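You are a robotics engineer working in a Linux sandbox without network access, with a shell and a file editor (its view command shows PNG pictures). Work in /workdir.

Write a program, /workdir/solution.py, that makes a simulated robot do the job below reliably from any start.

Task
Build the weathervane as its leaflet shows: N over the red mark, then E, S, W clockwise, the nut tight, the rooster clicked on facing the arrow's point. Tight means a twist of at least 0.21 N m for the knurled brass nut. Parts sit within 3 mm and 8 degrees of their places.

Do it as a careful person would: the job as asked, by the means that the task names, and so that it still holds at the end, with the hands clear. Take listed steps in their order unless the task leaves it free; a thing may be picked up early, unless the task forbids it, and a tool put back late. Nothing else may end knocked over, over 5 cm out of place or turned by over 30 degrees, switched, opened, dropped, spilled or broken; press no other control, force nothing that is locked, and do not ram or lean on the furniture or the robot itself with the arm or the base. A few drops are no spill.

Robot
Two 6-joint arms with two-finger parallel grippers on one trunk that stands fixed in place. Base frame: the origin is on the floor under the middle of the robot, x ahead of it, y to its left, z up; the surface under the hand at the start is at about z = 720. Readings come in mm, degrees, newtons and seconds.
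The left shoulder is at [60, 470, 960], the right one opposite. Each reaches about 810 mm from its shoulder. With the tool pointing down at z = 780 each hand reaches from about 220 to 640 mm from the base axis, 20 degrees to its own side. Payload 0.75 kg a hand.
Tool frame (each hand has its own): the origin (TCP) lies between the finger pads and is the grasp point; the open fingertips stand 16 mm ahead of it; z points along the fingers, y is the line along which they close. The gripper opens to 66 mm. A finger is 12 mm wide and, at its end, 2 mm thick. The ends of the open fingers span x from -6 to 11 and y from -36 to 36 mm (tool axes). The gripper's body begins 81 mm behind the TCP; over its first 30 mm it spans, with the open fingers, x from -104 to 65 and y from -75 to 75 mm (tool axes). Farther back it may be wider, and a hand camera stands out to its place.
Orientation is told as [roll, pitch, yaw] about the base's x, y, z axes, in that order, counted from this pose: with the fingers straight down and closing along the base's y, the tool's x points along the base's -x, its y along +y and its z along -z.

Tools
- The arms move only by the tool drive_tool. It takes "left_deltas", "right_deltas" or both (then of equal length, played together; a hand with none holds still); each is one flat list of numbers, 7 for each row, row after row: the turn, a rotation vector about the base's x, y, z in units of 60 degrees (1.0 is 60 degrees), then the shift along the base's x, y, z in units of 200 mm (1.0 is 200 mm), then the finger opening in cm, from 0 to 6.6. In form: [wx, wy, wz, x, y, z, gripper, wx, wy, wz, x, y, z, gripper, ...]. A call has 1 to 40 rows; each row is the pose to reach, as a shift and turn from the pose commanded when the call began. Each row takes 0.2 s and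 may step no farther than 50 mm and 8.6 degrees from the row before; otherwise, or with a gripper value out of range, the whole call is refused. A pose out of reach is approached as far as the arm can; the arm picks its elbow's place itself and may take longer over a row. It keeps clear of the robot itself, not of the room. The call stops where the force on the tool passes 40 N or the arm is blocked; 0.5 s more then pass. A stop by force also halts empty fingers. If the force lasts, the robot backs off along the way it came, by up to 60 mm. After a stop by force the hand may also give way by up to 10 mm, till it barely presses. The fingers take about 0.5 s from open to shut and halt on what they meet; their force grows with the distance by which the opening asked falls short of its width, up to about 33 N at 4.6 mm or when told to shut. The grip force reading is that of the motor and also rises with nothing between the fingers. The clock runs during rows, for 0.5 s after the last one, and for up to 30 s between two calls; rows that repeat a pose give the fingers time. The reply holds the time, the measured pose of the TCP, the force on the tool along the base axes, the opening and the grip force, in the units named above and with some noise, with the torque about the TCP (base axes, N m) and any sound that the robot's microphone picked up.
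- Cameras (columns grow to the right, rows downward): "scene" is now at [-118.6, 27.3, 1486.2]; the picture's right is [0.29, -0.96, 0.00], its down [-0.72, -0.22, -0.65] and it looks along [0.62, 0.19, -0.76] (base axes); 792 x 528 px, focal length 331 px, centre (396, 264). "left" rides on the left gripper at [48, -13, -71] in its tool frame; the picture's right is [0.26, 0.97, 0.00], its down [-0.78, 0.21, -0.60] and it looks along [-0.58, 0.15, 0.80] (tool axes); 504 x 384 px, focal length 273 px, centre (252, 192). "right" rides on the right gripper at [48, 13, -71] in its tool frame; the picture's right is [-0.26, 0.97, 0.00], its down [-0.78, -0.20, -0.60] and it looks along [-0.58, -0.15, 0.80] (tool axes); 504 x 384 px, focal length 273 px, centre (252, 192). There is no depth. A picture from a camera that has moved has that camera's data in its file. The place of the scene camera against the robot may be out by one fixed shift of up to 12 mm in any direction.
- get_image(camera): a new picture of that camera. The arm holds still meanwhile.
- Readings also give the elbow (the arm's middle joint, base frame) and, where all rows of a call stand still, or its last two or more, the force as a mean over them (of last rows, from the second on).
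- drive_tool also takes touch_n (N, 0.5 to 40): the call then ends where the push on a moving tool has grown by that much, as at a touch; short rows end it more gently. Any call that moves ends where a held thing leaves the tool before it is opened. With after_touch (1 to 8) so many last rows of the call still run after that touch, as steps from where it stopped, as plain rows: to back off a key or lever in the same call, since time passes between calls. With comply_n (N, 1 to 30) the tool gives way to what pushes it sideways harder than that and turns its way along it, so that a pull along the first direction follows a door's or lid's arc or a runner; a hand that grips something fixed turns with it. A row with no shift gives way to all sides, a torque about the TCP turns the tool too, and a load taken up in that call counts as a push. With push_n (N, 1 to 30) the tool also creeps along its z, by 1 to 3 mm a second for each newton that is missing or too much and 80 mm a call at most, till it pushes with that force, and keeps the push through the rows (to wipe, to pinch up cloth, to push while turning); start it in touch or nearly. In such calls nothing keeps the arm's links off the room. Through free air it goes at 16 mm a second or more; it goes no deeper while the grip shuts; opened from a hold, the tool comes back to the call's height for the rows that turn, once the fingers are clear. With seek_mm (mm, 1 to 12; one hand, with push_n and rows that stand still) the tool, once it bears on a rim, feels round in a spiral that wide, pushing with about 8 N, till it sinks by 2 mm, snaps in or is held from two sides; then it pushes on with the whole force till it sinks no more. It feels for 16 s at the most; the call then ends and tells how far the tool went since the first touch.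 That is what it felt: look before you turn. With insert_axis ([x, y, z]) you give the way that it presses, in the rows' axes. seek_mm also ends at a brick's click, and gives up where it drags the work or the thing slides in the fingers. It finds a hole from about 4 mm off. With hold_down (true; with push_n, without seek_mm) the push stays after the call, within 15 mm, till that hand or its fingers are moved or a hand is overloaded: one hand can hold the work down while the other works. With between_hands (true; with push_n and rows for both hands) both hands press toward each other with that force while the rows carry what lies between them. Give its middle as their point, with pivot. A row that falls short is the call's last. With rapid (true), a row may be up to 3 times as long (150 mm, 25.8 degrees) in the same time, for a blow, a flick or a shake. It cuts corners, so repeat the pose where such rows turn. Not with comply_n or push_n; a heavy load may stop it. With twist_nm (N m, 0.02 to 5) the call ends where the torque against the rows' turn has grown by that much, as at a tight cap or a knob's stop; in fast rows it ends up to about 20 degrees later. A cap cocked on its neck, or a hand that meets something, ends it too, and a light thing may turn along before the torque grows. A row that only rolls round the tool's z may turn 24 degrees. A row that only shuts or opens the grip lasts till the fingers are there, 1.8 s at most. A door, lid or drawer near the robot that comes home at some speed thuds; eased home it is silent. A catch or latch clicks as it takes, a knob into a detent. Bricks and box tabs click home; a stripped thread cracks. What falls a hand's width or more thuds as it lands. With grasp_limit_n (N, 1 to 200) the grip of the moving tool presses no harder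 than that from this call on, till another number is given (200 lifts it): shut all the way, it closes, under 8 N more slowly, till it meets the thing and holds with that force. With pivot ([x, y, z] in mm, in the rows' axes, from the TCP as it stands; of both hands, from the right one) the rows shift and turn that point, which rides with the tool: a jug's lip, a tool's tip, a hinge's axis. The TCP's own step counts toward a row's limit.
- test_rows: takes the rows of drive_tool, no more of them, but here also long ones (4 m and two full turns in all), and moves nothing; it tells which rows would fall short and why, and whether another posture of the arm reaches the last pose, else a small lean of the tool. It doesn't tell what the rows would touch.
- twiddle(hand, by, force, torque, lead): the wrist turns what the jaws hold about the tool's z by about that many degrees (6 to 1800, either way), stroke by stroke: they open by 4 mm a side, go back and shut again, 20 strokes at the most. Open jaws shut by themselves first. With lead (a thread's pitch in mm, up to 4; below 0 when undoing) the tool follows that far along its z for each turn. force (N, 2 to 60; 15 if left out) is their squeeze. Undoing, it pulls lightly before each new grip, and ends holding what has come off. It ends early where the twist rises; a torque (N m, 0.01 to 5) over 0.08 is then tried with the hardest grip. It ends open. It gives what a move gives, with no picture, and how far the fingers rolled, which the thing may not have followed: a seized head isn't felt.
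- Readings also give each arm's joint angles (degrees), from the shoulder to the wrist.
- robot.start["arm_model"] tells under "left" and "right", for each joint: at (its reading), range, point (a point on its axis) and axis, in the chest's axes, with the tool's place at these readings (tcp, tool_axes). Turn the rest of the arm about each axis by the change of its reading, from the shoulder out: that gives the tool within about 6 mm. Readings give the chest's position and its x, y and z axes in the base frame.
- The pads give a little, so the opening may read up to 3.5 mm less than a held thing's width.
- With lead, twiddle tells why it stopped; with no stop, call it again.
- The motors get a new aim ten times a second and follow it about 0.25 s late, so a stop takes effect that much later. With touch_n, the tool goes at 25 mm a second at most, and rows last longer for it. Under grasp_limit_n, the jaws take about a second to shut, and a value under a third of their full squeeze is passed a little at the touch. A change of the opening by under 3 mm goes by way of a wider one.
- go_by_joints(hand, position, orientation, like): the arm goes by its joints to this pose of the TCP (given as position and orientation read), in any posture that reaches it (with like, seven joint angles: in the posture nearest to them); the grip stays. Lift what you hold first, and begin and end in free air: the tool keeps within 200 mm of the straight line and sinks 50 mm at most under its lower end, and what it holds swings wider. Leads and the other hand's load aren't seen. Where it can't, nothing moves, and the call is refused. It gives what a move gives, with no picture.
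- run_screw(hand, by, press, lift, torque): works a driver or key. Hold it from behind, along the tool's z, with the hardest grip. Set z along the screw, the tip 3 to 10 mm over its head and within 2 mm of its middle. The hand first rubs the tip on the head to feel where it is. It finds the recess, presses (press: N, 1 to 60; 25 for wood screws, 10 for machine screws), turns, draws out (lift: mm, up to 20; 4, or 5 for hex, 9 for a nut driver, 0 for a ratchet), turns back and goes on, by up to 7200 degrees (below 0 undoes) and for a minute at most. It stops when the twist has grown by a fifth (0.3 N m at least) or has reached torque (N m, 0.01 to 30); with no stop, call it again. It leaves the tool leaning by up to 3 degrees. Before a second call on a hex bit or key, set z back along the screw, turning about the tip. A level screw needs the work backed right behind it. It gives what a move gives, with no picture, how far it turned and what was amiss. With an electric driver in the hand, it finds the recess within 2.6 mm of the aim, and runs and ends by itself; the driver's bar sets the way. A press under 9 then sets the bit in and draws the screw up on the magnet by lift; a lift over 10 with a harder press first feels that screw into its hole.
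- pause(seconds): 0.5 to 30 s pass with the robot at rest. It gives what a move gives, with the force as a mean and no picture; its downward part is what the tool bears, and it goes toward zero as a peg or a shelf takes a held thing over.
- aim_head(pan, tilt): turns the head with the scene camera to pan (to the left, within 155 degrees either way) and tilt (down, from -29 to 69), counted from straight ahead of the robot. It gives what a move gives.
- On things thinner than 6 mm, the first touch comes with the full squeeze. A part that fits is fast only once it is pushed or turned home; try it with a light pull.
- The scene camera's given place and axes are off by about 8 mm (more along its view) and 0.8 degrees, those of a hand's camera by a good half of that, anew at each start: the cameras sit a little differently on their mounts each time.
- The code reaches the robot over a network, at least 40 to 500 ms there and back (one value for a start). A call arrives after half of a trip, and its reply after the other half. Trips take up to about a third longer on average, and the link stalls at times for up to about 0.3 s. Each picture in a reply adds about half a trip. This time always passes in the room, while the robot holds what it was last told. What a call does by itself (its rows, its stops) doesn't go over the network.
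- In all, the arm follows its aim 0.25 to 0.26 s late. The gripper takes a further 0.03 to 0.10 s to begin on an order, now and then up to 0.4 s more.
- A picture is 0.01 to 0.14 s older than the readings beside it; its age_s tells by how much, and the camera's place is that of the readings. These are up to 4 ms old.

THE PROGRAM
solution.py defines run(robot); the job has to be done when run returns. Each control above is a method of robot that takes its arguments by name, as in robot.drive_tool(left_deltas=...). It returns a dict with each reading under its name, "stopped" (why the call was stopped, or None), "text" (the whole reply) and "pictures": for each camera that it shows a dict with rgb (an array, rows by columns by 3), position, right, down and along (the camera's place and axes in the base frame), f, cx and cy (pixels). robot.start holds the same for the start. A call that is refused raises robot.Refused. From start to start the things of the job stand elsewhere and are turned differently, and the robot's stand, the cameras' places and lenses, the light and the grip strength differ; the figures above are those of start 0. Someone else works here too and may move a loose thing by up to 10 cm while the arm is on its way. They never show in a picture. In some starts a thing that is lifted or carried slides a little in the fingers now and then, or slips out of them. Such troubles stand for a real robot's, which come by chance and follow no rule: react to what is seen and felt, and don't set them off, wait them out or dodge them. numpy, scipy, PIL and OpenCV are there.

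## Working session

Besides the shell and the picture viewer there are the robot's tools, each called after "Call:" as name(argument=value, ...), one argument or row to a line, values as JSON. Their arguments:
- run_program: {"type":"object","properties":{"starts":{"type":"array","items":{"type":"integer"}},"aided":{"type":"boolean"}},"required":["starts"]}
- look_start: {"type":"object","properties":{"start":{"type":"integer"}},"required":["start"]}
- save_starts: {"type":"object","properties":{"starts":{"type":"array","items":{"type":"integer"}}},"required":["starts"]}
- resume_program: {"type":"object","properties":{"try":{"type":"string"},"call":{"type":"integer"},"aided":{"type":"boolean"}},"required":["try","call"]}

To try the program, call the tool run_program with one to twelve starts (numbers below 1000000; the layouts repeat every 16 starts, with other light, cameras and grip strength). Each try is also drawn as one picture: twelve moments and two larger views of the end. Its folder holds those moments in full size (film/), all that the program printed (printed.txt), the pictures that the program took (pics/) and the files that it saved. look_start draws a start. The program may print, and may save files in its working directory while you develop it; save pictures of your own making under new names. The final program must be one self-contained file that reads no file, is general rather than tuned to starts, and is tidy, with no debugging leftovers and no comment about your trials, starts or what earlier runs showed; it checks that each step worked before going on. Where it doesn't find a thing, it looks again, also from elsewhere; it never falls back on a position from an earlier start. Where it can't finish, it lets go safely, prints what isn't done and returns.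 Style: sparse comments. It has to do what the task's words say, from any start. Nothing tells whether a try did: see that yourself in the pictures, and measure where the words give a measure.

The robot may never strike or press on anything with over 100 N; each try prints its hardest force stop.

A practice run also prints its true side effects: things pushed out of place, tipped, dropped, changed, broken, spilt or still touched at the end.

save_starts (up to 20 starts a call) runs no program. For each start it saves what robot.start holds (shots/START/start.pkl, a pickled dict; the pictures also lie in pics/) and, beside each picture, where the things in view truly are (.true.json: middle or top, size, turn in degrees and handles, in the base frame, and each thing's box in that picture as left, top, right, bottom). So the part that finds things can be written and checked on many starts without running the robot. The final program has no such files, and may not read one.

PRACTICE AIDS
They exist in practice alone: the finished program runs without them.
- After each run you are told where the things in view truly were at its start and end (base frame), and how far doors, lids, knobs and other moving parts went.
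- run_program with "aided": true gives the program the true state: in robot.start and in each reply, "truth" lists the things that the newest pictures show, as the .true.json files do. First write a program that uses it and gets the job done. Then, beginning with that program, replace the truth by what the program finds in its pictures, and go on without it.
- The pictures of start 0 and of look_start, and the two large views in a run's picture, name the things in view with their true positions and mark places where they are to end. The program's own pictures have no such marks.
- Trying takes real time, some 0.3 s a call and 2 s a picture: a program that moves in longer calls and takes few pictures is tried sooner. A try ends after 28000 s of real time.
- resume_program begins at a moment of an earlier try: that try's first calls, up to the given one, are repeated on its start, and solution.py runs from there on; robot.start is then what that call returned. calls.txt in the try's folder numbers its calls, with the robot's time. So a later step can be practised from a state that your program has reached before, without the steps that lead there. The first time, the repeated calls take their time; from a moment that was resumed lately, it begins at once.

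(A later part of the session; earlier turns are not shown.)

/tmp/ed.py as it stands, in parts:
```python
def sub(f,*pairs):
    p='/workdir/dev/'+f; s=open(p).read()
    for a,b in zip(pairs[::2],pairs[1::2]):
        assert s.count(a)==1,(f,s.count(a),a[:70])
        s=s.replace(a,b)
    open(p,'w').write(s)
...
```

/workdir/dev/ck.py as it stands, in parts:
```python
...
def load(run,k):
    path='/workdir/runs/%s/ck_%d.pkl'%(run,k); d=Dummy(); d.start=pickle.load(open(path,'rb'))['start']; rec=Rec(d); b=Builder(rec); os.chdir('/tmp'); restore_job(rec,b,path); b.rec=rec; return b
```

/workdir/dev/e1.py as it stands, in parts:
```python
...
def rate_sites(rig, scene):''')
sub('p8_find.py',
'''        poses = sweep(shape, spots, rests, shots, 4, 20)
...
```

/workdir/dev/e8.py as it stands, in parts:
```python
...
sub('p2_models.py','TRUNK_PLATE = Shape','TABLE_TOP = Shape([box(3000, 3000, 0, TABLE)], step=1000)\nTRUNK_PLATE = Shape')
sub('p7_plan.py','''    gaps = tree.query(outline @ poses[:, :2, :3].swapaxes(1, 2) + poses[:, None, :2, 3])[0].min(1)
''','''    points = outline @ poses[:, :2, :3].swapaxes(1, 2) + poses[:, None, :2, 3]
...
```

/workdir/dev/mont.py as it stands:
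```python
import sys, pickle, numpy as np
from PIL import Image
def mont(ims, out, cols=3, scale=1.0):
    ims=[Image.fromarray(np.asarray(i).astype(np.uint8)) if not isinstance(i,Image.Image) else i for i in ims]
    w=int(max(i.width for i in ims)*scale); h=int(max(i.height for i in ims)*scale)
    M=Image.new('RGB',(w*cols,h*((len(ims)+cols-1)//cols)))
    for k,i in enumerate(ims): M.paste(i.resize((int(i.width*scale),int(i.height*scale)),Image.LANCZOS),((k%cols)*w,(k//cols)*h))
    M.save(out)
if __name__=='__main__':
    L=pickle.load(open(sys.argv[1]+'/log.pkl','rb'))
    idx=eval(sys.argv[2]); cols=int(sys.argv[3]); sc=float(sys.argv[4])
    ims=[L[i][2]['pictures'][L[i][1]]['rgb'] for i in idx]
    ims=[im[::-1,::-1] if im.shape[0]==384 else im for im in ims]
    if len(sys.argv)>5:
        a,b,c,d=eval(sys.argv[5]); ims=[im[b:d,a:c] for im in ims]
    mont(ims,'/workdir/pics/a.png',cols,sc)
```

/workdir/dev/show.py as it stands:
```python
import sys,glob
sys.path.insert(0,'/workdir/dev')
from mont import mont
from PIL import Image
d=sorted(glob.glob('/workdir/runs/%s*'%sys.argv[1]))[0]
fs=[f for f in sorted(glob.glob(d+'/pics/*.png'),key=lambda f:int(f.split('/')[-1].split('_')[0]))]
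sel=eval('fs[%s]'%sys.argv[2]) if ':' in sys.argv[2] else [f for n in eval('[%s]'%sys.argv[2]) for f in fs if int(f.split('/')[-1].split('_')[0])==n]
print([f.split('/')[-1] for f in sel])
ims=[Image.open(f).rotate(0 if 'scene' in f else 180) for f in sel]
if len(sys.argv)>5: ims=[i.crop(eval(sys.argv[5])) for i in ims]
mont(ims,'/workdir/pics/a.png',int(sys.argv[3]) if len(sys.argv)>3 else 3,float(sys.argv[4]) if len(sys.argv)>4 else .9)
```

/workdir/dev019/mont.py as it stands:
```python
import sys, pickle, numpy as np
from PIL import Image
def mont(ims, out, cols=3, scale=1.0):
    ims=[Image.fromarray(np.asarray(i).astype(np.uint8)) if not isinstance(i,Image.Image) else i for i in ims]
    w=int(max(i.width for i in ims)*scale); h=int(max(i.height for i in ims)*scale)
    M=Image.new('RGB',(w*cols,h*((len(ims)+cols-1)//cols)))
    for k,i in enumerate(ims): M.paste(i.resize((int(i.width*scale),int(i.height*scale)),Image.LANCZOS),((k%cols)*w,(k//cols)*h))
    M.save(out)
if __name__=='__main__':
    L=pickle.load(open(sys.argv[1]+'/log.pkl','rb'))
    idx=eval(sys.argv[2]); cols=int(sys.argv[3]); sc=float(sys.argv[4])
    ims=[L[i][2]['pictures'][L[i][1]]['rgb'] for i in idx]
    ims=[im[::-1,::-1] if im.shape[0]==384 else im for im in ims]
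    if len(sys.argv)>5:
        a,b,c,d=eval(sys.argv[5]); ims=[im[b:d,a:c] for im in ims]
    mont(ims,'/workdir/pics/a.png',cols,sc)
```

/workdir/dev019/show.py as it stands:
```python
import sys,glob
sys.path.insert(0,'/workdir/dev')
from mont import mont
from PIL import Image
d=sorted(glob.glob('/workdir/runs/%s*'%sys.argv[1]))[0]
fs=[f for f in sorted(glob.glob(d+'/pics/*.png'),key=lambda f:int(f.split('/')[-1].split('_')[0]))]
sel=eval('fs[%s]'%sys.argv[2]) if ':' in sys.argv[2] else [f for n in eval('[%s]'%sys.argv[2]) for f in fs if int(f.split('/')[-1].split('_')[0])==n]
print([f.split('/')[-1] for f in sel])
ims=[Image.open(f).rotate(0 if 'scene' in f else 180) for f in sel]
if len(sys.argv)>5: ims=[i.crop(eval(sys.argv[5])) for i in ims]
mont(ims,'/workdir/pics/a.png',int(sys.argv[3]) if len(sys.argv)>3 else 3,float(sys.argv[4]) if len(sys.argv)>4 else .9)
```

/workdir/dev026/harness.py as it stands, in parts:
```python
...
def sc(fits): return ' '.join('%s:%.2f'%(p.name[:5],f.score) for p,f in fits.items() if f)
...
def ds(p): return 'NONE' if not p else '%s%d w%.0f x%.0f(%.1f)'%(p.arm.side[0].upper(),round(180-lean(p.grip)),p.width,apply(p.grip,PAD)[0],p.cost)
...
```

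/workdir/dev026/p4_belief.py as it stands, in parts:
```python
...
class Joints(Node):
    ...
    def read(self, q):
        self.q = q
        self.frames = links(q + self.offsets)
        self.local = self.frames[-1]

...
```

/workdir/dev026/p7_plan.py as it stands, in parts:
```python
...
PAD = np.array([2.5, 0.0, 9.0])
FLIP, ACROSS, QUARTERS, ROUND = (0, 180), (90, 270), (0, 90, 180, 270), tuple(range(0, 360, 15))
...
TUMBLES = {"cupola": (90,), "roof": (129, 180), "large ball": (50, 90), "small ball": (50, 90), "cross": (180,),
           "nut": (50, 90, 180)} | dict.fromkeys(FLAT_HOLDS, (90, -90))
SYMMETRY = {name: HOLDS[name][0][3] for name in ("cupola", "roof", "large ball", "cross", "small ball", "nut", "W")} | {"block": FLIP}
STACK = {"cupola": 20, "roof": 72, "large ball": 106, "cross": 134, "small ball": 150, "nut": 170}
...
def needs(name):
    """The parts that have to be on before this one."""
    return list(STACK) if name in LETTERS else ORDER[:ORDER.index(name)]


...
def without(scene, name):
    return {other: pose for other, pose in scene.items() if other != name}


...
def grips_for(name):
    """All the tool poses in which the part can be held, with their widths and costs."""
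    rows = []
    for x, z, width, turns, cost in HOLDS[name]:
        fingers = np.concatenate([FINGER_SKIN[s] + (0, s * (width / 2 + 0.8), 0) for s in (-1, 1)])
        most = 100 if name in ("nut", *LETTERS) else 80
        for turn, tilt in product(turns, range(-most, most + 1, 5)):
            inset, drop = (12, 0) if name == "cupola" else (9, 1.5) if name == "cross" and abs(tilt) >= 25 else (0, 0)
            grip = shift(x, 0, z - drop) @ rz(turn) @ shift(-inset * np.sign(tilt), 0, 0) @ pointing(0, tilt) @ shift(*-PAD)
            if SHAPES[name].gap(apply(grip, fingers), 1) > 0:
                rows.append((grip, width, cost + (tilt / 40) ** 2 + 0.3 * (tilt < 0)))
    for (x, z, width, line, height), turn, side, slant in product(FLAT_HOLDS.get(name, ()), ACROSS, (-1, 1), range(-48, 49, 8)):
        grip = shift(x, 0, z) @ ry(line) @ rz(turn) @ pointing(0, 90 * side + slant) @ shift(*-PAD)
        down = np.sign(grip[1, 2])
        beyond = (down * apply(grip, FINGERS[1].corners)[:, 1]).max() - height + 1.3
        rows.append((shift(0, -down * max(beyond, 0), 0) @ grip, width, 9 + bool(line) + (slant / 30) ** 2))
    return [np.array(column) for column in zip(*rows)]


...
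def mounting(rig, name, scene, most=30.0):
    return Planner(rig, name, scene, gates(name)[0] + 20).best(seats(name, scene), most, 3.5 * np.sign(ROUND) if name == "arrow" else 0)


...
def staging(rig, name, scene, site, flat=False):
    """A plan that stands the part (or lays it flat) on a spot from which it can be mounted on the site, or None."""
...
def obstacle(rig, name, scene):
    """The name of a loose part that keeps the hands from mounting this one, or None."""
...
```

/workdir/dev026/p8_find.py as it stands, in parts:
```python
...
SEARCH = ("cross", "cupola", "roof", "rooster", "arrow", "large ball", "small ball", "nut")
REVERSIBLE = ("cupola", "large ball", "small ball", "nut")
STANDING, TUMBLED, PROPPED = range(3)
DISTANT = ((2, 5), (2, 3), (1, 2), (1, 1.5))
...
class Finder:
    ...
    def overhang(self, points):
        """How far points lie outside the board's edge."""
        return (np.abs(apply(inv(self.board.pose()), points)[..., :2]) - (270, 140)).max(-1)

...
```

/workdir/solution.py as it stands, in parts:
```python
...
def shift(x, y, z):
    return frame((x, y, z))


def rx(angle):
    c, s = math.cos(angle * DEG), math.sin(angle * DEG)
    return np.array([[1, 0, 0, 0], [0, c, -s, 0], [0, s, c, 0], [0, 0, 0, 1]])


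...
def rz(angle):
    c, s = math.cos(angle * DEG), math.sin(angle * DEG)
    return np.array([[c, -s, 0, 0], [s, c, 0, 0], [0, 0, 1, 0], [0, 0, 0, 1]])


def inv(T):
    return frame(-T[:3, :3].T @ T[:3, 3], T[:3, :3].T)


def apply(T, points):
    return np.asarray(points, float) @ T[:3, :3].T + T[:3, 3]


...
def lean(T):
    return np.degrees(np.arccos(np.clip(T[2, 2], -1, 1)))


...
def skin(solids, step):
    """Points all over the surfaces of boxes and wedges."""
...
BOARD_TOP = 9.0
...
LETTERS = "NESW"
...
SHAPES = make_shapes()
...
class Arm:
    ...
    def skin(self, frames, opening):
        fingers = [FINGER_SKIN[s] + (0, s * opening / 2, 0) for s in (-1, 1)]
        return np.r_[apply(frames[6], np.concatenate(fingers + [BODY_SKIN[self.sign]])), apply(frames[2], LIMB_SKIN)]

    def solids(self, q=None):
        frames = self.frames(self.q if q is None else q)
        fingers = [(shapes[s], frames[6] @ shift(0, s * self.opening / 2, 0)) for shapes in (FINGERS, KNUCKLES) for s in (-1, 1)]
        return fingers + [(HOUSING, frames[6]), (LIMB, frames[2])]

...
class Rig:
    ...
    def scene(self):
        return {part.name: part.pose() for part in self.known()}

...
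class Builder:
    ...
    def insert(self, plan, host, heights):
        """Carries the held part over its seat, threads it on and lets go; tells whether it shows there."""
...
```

View /workdir/pics/a.png

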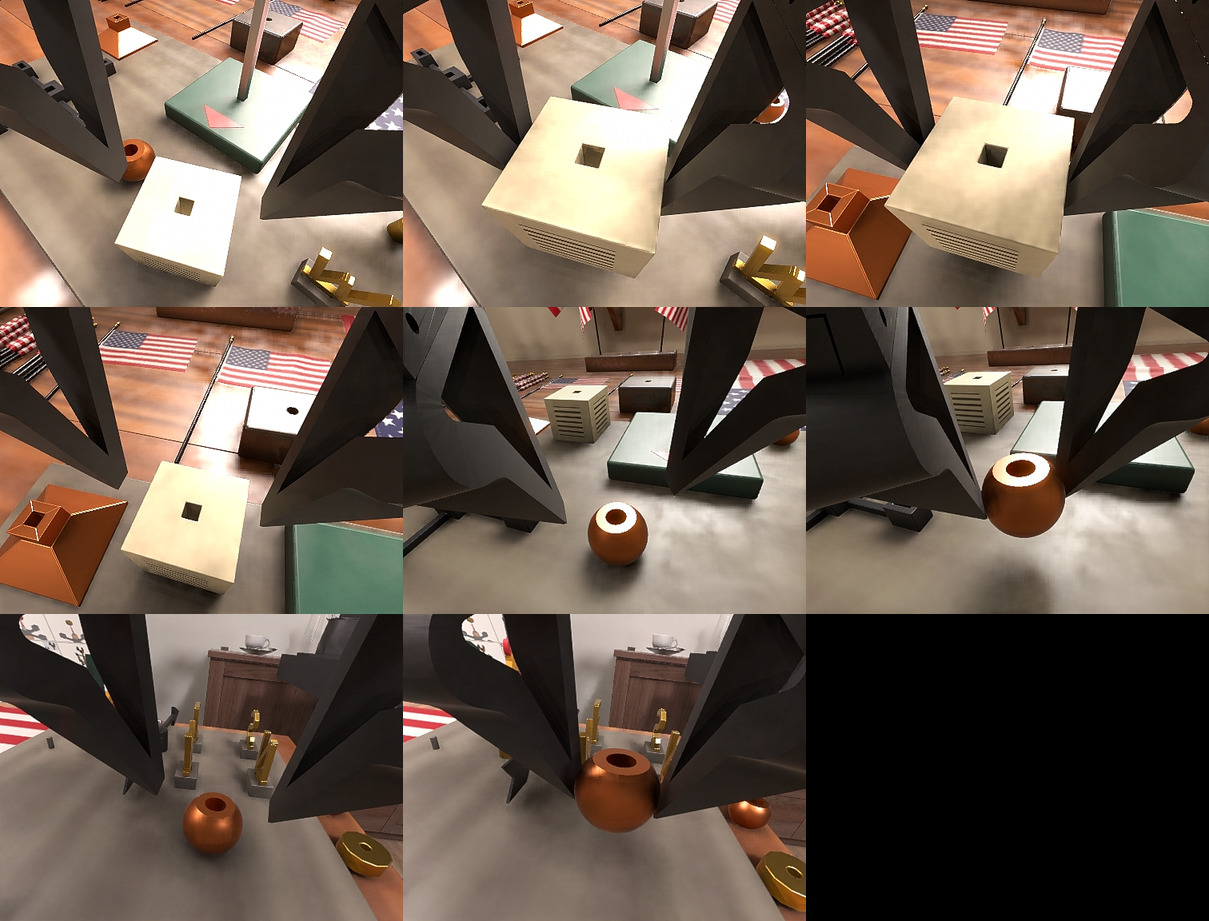

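```bash
cd /workdir/runs; cat > /tmp/sl.py <<'E'
import re,glob,numpy as np,collections
cnt=collections.Counter()
for f in sorted(glob.glob('0[12]*/trace.txt')):
    L=open(f).read().split('\n'); name=None
    for i,l in enumerate(L):
        m=re.search(r'took (.*?) ([LR]\d+) w(\d+).*open ([\d.]+)',l)
        if m: name,g,op=m.group(1),m.group(2),m.group(4); first=0; cnt[name]+=1
        m=re.search(r'lifted .*in hand \[(.*?)\] ([\d.]+)',l)
        if m and name:
            d=np.array(m.group(1).split(),float); first=1
            if np.linalg.norm(d[:3])>3.2 or np.linalg.norm(d[3:])>6 or abs(float(m.group(2))-float(op))>1: print(f[:12],name,g,'LIFT',d,op,m.group(2))
        m=re.search(r'see \((\S+) (\S+) (\S+) y(\S+) l(\S+)\).*\((\S+) (\S+) (\S+) y(\S+) l(\S+)\) T\((\S+) (\S+) (\S+) y(\S+) l(\S+)\)',l)
        if m and name and first:
            v=np.array(m.groups(),float); first=0
            if abs(v[2]-v[7])>3 or abs(v[4]-v[9])>5 or np.hypot(v[0]-v[5],v[1]-v[6])>5.5: print(f[:12],name,g,'CARRY',(v[5:8]-v[:3]).round(1),'lean',v[4],v[9],'true',v[12],v[14])
        if 'slipped out' in l and 'RAISE' in l and not any('DROP' in x for x in L[i-2:i]): print(f[:12],name,g,'OUT',L[i-1][:60],'|',L[i-2][:40])
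print(cnt)
E
python3 /tmp/sl.py
```

```text
019_start1/t arrow R5 OUT [149 531s 1660r] !! drive_tool ['stopped in row 8 (right han | [148 528s 1654r]  lifted R.arr:73 in han
019_start2/t small ball L15 LIFT [ 0.3 -0.1  4.3 -0.4 -2.1 -0.6] 25.8 25.8
019_start2/t nut L0 LIFT [ 3.7 -0.3  2.4  1.5  1.3  1.4] 24.9 24.9
019_start2/t S L35 LIFT [ 3.1 -0.1  1.3 -0.7 -4.3  0.1] 4.2 4.2
020_start11/ cupola L50 LIFT [ -3.7  -0.2 -14.2  -0.5   0.3  -0.3] 55.6 55.6
020_start11/ cupola L50 CARRY [-2.  -0.1 -8.8] lean 0.5 2.2 true 212.0 2.0
020_start11/ roof L35 CARRY [-0.1  0.3 -6.8] lean 0.1 0.5 true 218.0 1.0
020_start11/ large ball L25 CARRY [-0.3  0.2 -3.8] lean 0.3 0.7 true 217.0 1.0
020_start11/ small ball L5 LIFT [ 0.9 -1.   3.2 -1.1 -2.3 -1.3] 23.9 23.9
020_start12/ base L50 OUT [78 293s 1998r] !! drive_tool ['stopped in row 7 (left hand) | [75 284s 1980r] took base L50 w8 x0(4.2)
020_start13/ cross L45 CARRY [0.1 4.  0.1] lean 0.4 19.0 true 224.0 19.0
020_start14/ large ball R25 LIFT [ 0.2 -0.8 -5.3  0.7 -1.1 -1. ] 34.2 34.0
020_start14/ cross L0 OUT [211 572s 2452r] !! drive_tool ['stopped in row 9 (left hand | [210 569s 2448r]  lifted L.cro:69 in han
020_start15/ arrow L25 LIFT [-2.2  1.1 -2.5 -0.1  0.4 -0.5] 17.3 17.3
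020_start15/ cross L45 CARRY [ 0.5  0.2 -4.1] lean 0.3 0.7 true 216.0 1.0
020_start15/ cross L45 OUT [236 716s 2464r]   see (0.0 0.4 215.1 y90.2 l0.1) R.van:- L. | [233 712s 2456r]   see (0.1 -0.2 220.0 y
020_start15/ small ball R55 LIFT [-3.4 -0.4  1.2 -2.3 23.6  1.7] 24.9 24.9
020_start17/ large ball L0 LIFT [ 3.9  0.2  2.2  0.3 -0.4 -1.2] 32.0 32.0
022_start9/t W L0 LIFT [ 1.8 -0.8  4.8 -1.5  0.5  1.2] 4.0 4.0
023_start19/ nut R45 LIFT [ 0.  -0.8 -0.6 -1.3  6.9  1.6] 26.3 26.1
023_start19/ E L35 LIFT [-1.4 -3.2 -4.1 -3.5  0.4 -0.2] 3.9 3.8
023_start21/ arrow R40 OUT [528 1194s 3021r] !! drive_tool ['stopped in row 9 (right ha | [527 1191s 3014r]  lifted R.arr:78 in ha
023_start23/ N R5 CARRY [-1.   2.9 -3.9] lean 0.3 4.6 true 33.0 2.0
023_start28/ arrow L25 LIFT [ 0.5  1.   1.5  1.8 -0.  -7.5] 16.0 16.0
023_start28/ E L25 LIFT [ 1.5  0.3  5.1 -0.2 -2.1  1.6] 3.6 3.6
023_start31/ arrow L20 LIFT [-0.3  1.2  4.   1.  -2.2 -5.1] 15.8 15.8
023_start34/ roof L35 CARRY [ 0.4  0.2 -5.1] lean 0.4 0.2 true 216.0 0.0
023_start34/ cross L35 CARRY [ 1.1  0.9 -3.8] lean 0.5 2.0 true 220.0 3.0
023_start34/ S L35 LIFT [ 3.3 -0.9  2.  -2.  -2.1  0.5] 4.4 4.4
023_start34/ arrow L25 LIFT [-4.1 -0.1 -2.7  0.1 -0.7  0.3] 17.3 17.3
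023_start38/ nut L45 LIFT [-0.4  3.1  1.1  1.4  2.  -1.2] 25.1 25.1
023_start38/ large ball L25 OUT [186 498s 2058r] !! drive_tool ['stopped in row 7 (left hand | [185 496s 2055r] took large ball L25 w36
023_start38/ nut L0 OUT [324 804s 2499r] !! drive_tool ['stopped in row 7 (left hand | [323 802s 2496r] took nut L0 w28 x0(-0.6
023_start38/ N L0 CARRY [ 1.1 -0.3 -3.1] lean 0.1 0.8 true 32.0 0.0
023_start38/ arrow R50 LIFT [-4.1  0.8  3.5  0.3  4.6 -0. ] 16.7 16.7
024_start24/ roof L35 CARRY [-0.3 -0.8 -4.1] lean 0.2 0.9 true 217.0 1.0
024_start25/ W L90 LIFT [ 1.7 -3.3  1.4  0.9 -2.1  1.5] 35.7 35.7
024_start27/ arrow R25 LIFT [-0.5 -0.3  0.6 -1.   1.9  7.6] 16.2 16.2
024_start29/ cross L15 CARRY [ 0.4 -2.2 -0.5] lean 0.3 12.6 true 224.0 13.0
024_start36/ cross L0 CARRY [ 0.4  0.  -3.2] lean 0.3 0.3 true 220.0 0.0
024_start37/ cross L0 CARRY [-0.7  0.  -5.2] lean 0.2 1.2 true 33.0 1.0
024_start39/ nut R0 OUT [251 653s 1650r] !! drive_tool ['stopped in row 9 (right han | [250 648s 1644r]  lifted R.nut:75 in han
024_start39/ W R15 CARRY [ 8.7  0.4 -1. ] lean 0.2 0.7 true 35.0 0.0
024_start49/ arrow R25 LIFT [ 0.4  0.   1.3 -1.   0.3  8.3] 16.0 16.1
Counter({'cupola': 61, 'cross': 57, 'nut': 54, 'base': 51, 'small ball': 51, 'large ball': 47, 'roof': 45, 'arrow': 38, 'E': 36, 'W': 34, 'S': 31, 'N': 30, 'rooster': 26})
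```

```bash
cd /workdir/dev; python3 show.py 026_start51 "109,113,121,124,126,128,131,135,214,220,226,230" 4 0.62
```

```text
['109_left.png', '113_left.png', '121_right.png', '124_right.png', '126_right.png', '128_right.png', '131_right.png', '135_left.png', '214_left.png', '220_left.png', '226_right.png', '230_right.png']
```

View /workdir/pics/a.png

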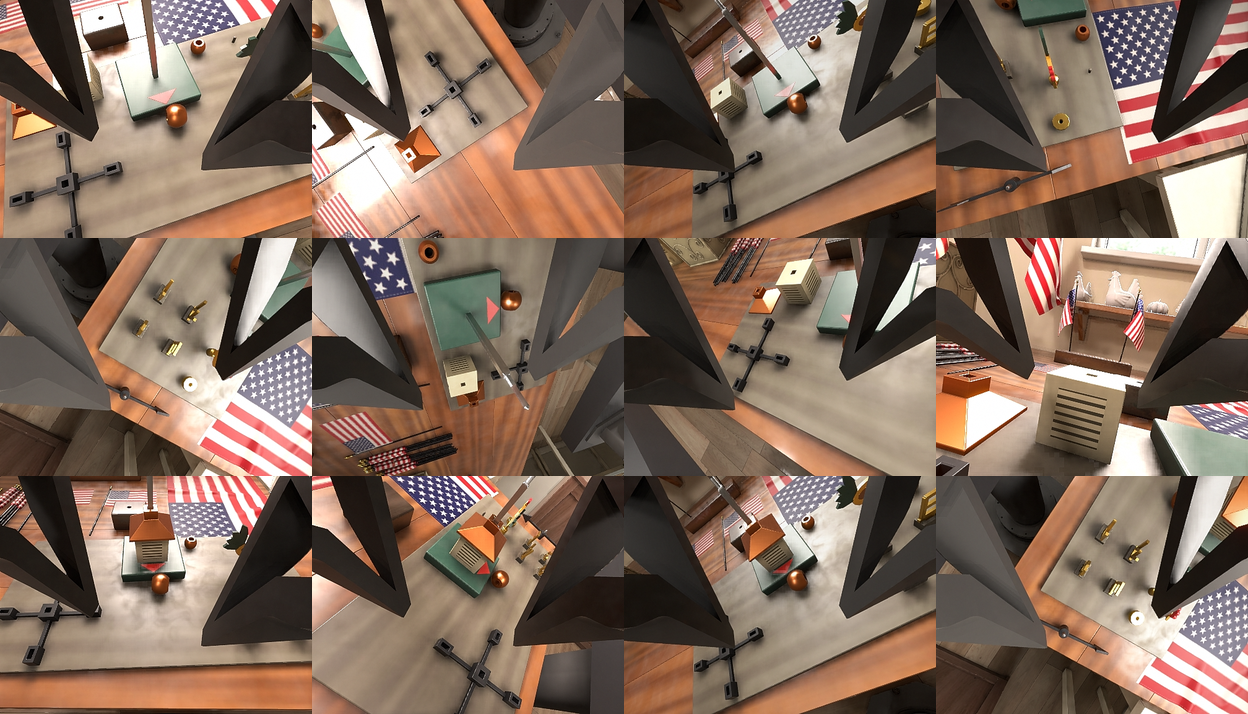

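View /workdir/runs/026_start52/film.png

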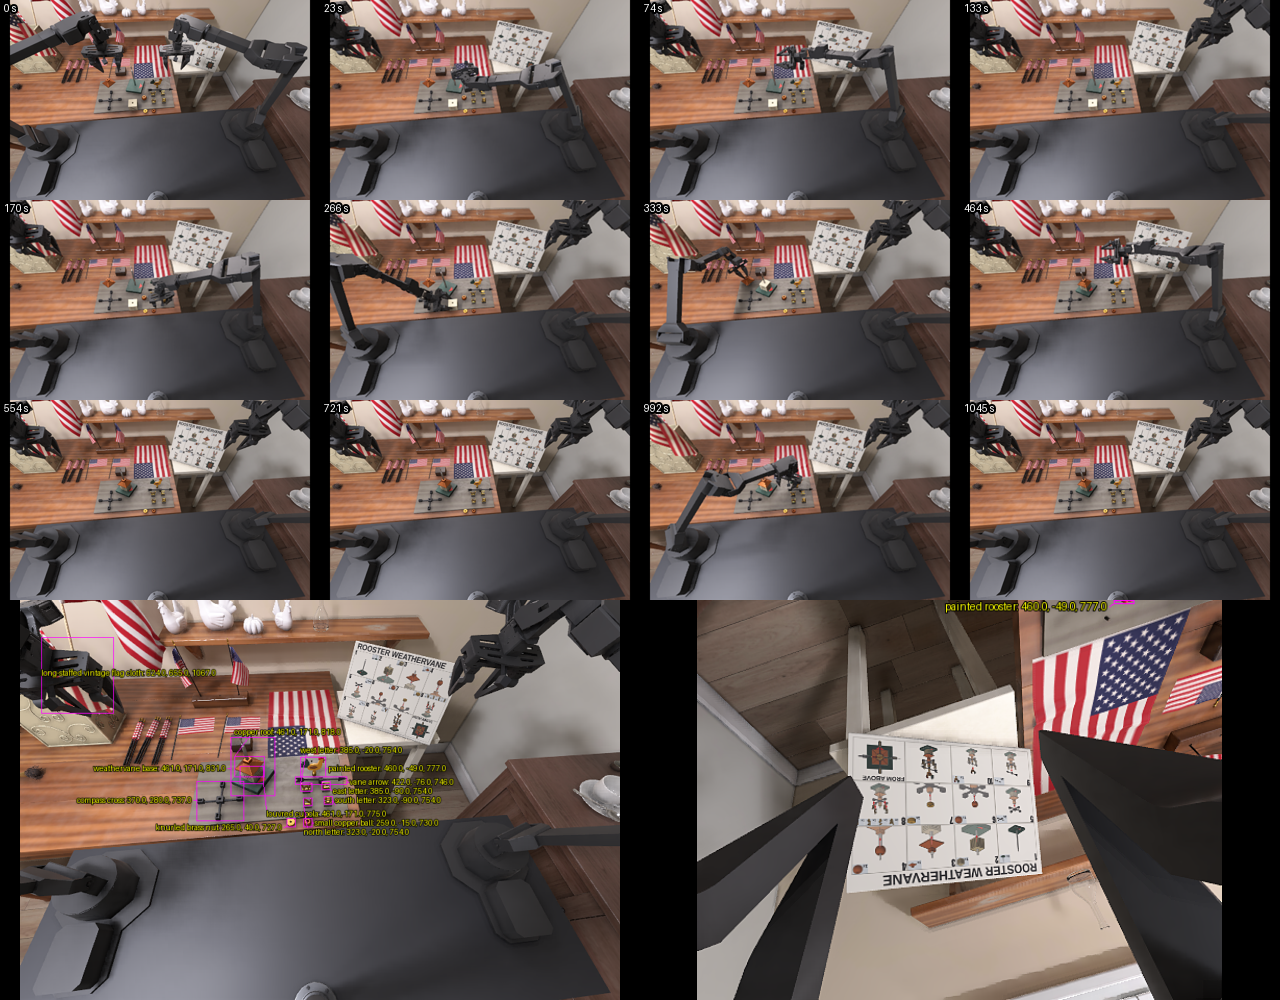

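```bash
cd /workdir/dev
cp ../solution.py ../dev026/solution_final.py
cat > /tmp/e3.py <<'E'
import sys; sys.path.insert(0,'/workdir/dev')
from ed import *
sub('p8_find.py','''REVERSIBLE = ("cupola", "large ball", "small ball", "nut")
''','')
sub('p7_plan.py','''SYMMETRY = {name''','''REVERSIBLE = ("cupola", "large ball", "small ball", "nut")
SYMMETRY = {name''',
'''    return [np.array(column) for column in zip(*rows)]''','''    for turn, side in product(ROUND if name in REVERSIBLE else (), ACROSS):
        height = SHAPES[name].high[2]
        rows.append((shift(0, 0, height / 2) @ rz(turn) @ rx(side) @ shift(*-PAD), height, 9))
    return [np.array(column) for column in zip(*rows)]''')
E
python3 /tmp/e3.py; cat > w5.py <<'E'
from ck import *
rng=np.random.default_rng(int(sys.argv[1])); names=sys.argv[3].split(',')
runs=['023_start%d'%s for s in (20,23,26,28,30,31,32,34)]+['024_start%d'%s for s in (24,25,27,29,35,36,37,46,49,50)]
def state(run,name):
    for k in range(2,16):
        try: b=load(run,k)
        except FileNotFoundError: return
        if all(b.rig.parts[n].built for n in needs(name)) and not b.rig.parts[name].built: return b,k
def chain(rig,name,sc):
    out=[]
    for k in range(5):
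        plan,site=mounting(rig,name,sc),sc['base']
        if plan and (k or plan.cost<12 or name in LETTERS): return out+['mount '+ds(plan)],True
        s=staging(rig,name,sc,site); who=name
        if not s and plan: continue
        s=s or staging(rig,name,sc,site,True)
        if not s:
            who=obstacle(rig,name,sc); s=who and staging(rig,who,sc,site)
        if not s: return out,False
        out.append('%s->l%.0f %s'%(who[:5],lean(s.goal),ds(s))); sc={**sc,who:s.goal}
    return out,False
for it in range(int(sys.argv[2])):
    run=runs[rng.integers(len(runs))]; name=names[it%len(names)]; name=LETTERS[rng.integers(4)] if name=='L' else name
    st=state(run,name)
    if not st: continue
    b,k=st; rig=b.rig; full=rig.scene(); sc=without(full,name); sh=SHAPES[name]
    others=np.concatenate([apply(p,SHAPES[o].points) for o,p in sc.items() if o!='board']+[apply(sc['board'],skin(SHAPES['board'].solids[1:],4))]); tree=cKDTree(others[others[:,2]<765,:2])
    touch=rng.random()<.4
    while 1:
        T=rz(rng.uniform(0,360))@rx(rng.choice([t for t in TUMBLES[name] if t!=50 and (t!=180 or name!='nut')]) if name!='cross' else 0); T[:2,3]=full[name][:2,3]+rng.normal(size=2)*55+(sc['base']-full[name])[:2,3]*rng.uniform(0,.9)-apply(T,sh.middle)[:2]
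        over=b.finder.overhang(apply(T,sh.points[::4]))
        T[2,3]=sc['board'][2,3]+BOARD_TOP*(over.min()<0)-apply(T,sh.corners)[:,2].min()
        slab=np.abs(apply(inv(sc['base'])@T,sh.points)[:,:2]).max(1)
        if slab.max()<57+sh.radius*.6: T[2,3]+=20; gap=tree.query(apply(T,sh.points)[:,:2])[0].min(); ok=slab.min()>29 and name in REVERSIBLE
        else: gap=tree.query(apply(T,sh.points)[:,:2])[0].min(); ok=gap>1 and slab.min()>57 and (gap<4 or not touch)
        if ok and (over.max()<0 or over.min()>1) and T[0,3]>255: break
    sc[name]=T; t=time.time(); out,ok=chain(rig,name,sc)
    print('ok  ' if ok else 'FAIL',run[:3]+run[9:],k,name,T[:3,3].round(),'l%.0f gap %.0f slab %.0f'%(lean(T),gap,slab.min()-57),out,'%.0fs'%(time.time()-t),flush=True)
    if not ok: pickle.dump((run,k,name,T),open('/tmp/case_%s_%d.pkl'%(sys.argv[1],it),'wb'))
E
(OMP_NUM_THREADS=1 timeout 400 python3 w5.py 1 40 "large ball,small ball,nut" > /tmp/o1 2>&1 & OMP_NUM_THREADS=1 timeout 400 python3 w5.py 2 40 "arrow,L,roof,cross,rooster" > /tmp/o2 2>&1; wait); cut -c1-190 /tmp/o1 /tmp/o2
```

```text
ok   02424 4 large ball [411. 150. 747.] l90 gap 17 slab 50 ['mount L70 w36 x0(2.5)'] 1s
ok   02425 6 small ball [348. 118. 742.] l90 gap 53 slab 108 ['mount L55 w27 x0(1.5)'] 1s
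FAIL 02425 7 nut [575. 251. 742.] l90 gap 8 slab 8 [] 75s
ok   02330 4 large ball [464. -27. 748.] l90 gap 7 slab 136 ['mount L45 w36 x0(9.0)'] 1s
FAIL 02332 6 small ball [331. -80. 742.] l90 gap 5 slab 47 [] 71s
FAIL 02429 7 nut [396. 131. 743.] l90 gap 5 slab 5 [] 86s
ok   02437 4 large ball [441. 112. 747.] l90 gap 8 slab 8 ['large->l90 L90 w28 x0(8.4)', 'mount R60 w36 x0(3.0)'] 8s
ok   02334 6 small ball [554. 291. 734.] l90 gap 56 slab 187 ['mount L75 w27 x0(4.1)'] 0s
FAIL 02446 7 nut [256. 115. 763.] l90 gap 0 slab -14 [] 75s
ok   02437 4 large ball [446. 140. 747.] l90 gap 24 slab 24 ['mount L80 w36 x0(3.7)'] 0s
FAIL 02435 6 small ball [312.  33. 761.] l90 gap 0 slab -22 [] 73s
ok   02446 13 arrow [393.  53. 738.] l90 gap 3 slab 3 ['mount L90 w5 x-45(14.8)'] 3s
ok   02320 8 N [419.  51. 731.] l90 gap 3 slab 62 ['W->l0 L5 w5 x0(-0.6)', 'N->l90 L90 w37 x-13(20.3)', 'mount L66 w27 x0(15.3)'] 7s
FAIL 02328 3 roof [347. 463. 750.] l129 gap 75 slab 154 [] 7s
ok   02326 5 cross [319. 219. 729.] l0 gap 2 slab 2 ['mount L0 w24 x0(-0.4)'] 0s
FAIL 02334 14 rooster [420.  61. 737.] l90 gap 1 slab 8 [] 0s
ok   02334 13 arrow [563.  24. 738.] l90 gap 2 slab 123 ['mount R90 w5 x45(13.7)'] 3s
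ok   02326 8 S [ 520. -182.  731.] l90 gap 3 slab 254 ['S->l90 R90 w28 x0(16.0)', 'mount L82 w28 x0(13.2)'] 4s
FAIL 02449 3 roof [494. 138. 763.] l180 gap 61 slab 61 [] 1s
ok   02331 5 cross [392. 101. 729.] l0 gap 2 slab 2 ['mount L0 w24 x0(-0.6)'] 0s
ok   02427 14 rooster [ 390. -132.  736.] l90 gap 1 slab 26 ['roost->l90 R87 w32 x-8(9.5)', 'mount R93 w32 x-8(13.0)'] 5s
ok   02436 13 arrow [ 462. -115.  738.] l90 gap 1 slab 153 ['mount L90 w5 x45(14.8)'] 3s
ok   02326 8 E [434. -31. 731.] l90 gap 10 slab 73 ['mount R90 w28 x0(12.6)'] 0s
FAIL 02424 3 roof [465.  60. 763.] l180 gap 3 slab 3 [] 1s
ok   02331 5 cross [398.  83. 729.] l0 gap 4 slab 12 ['mount L0 w24 x0(-0.6)'] 0s
FAIL 02429 8 N [524. -89. 732.] l90 gap 2 slab 123 [] 4s
FAIL 02323 3 roof [457. 104. 759.] l129 gap 4 slab 4 [] 1s
ok   02425 5 cross [508. 351. 729.] l0 gap 3 slab 3 ['mount L5 w24 x0(-0.6)'] 0s
FAIL 02331 14 rooster [542.  52. 737.] l90 gap 49 slab 49 [] 0s
ok   02436 13 arrow [422.  38. 738.] l90 gap 3 slab 26 ['mount R90 w5 x20(10.5)'] 0s
ok   02320 8 W [396. 184. 731.] l90 gap 2 slab 2 ['W->l90 L58 w37 x0(17.9)', 'mount L58 w28 x0(15.1)'] 4s
FAIL 02429 3 roof [395. 165. 764.] l180 gap 4 slab 4 [] 1s
ok   02323 5 cross [424. 172. 729.] l0 gap 33 slab 33 ['mount L10 w24 x0(-0.5)'] 0s
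ok   02332 13 arrow [ 541. -102.  738.] l90 gap 40 slab 109 ['mount R90 w5 x45(15.7)'] 2s
ok   02330 8 N [477.  36. 732.] l90 gap 1 slab 118 ['N->l90 L90 w37 x-14(18.9)', 'mount L82 w27 x0(13.0)'] 3s
FAIL 02332 3 roof [469. 114. 759.] l129 gap 19 slab 47 [] 1s
ok   02435 5 cross [371. 214. 728.] l0 gap 3 slab 3 ['mount L0 w24 x0(-0.6)'] 0s
ok   02425 13 arrow [462.  26. 737.] l90 gap 3 slab 63 ['mount L90 w5 x-45(9.8)'] 0s
FAIL 02425 8 W [549. 115. 731.] l90 gap 2 slab 2 [] 1s
FAIL 02446 3 roof [397. 467. 750.] l129 gap 68 slab 207 [] 11s
ok   02435 5 cross [326. 198. 728.] l0 gap 3 slab 3 ['mount L0 w24 x0(-0.6)'] 0s
ok   02436 13 arrow [397.  85. 738.] l90 gap 45 slab 42 ['arrow->l0 L65 w6 x0(16.3)', 'mount L0 w18 x0(0.2)'] 2s
ok   02446 8 N [380.   7. 732.] l90 gap 28 slab 28 ['N->l90 R114 w27 x0(18.4)', 'mount L58 w27 x0(13.8)'] 4s
FAIL 02331 3 roof [308. 306. 763.] l180 gap 5 slab 48 [] 1s
ok   02424 5 cross [360. 193. 729.] l0 gap 45 slab 45 ['mount L5 w24 x0(-0.6)'] 0s
ok   02323 14 rooster [ 488. -254.  736.] l90 gap 29 slab 101 ['mount R90 w32 x-8(9.5)'] 0s
```

```bash
cd /workdir; ls; ls dev dev026; cmp solution.py dev026/solution_final.py && echo same; wc solution.py; cat dev/mk.sh dev/mkfinal.sh; for f in dev/p*.py; do b=$(basename $f); cmp -s $f dev026/$b || echo "differs: $b"; done
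```

```text
dev
dev019
dev020
dev024
dev026
pics
runs
shots
solution.py
start0
dev:
a1.py
a2.py
a3.py
a4.py
a5.py
a6.py
a7.py
a8.py
a9.py
arm.pkl
b1.py
b2.py
ba.py
ba1.pkl
ba2.pkl
calls.py
ck.py
d1.py
d2.py
d3.py
d4.py
dims.py
dl.py
e1.py
e2.py
e3.py
e4.py
e5.py
e6.py
e7.py
e8.py
ed.py
f1.py
f2.py
fake.py
harness.py
m.py
mk.sh
mkfinal.sh
mont.py
mounts.pkl
off.py
old_p7.txt
old_p8.txt
p0_head.py
p1_geom.py
p2_models.py
p3_vision.py
p4_belief.py
p5_arm.py
p6_rig.py
p7_plan.py
p8_find.py
p9_job.py
plot.py
pz_run.txt
r1.py
rp.py
show.py
sv.py
t1.py
t2.py
t3.py
t4.py
t5.py
t6.py
t7.py
t8.py
tt.py
u1.py
u2.py
u3.py
u4.py
u5.py
v1.py
v2.py
v3.py
v4.py
v5.py
v6.py
w1.py
w2.py
w3.py
w4.py
w5.py
xlib.py

dev026:
harness.py
m.py
p0_head.py
p1_geom.py
p2_models.py
p3_vision.py
p4_belief.py
p5_arm.py
p6_rig.py
p7_plan.py
p8_find.py
p9_job.py
solution_final.py
same
  2630  16472 132026 solution.py
#!/bin/bash
# usage: mk.sh "TRUTH=1;RESUME='';LAST=99" [extra files]
cd /workdir/dev; C="$1"; shift; (cat p[0-9]_*.py harness.py m.py "$@"; echo "CAP=2900;DROP={};RESUME='';LAST=99"; echo "$C") > ../solution.py; python3 -m py_compile ../solution.py && rm -rf ../__pycache__
#!/bin/bash
cd /workdir/dev; cat p[0-9]_*.py pz_run.txt > ../solution.py; python3 -m py_compile ../solution.py && rm -rf ../__pycache__
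differs: p7_plan.py
differs: p8_find.py
differs: plot.py
```

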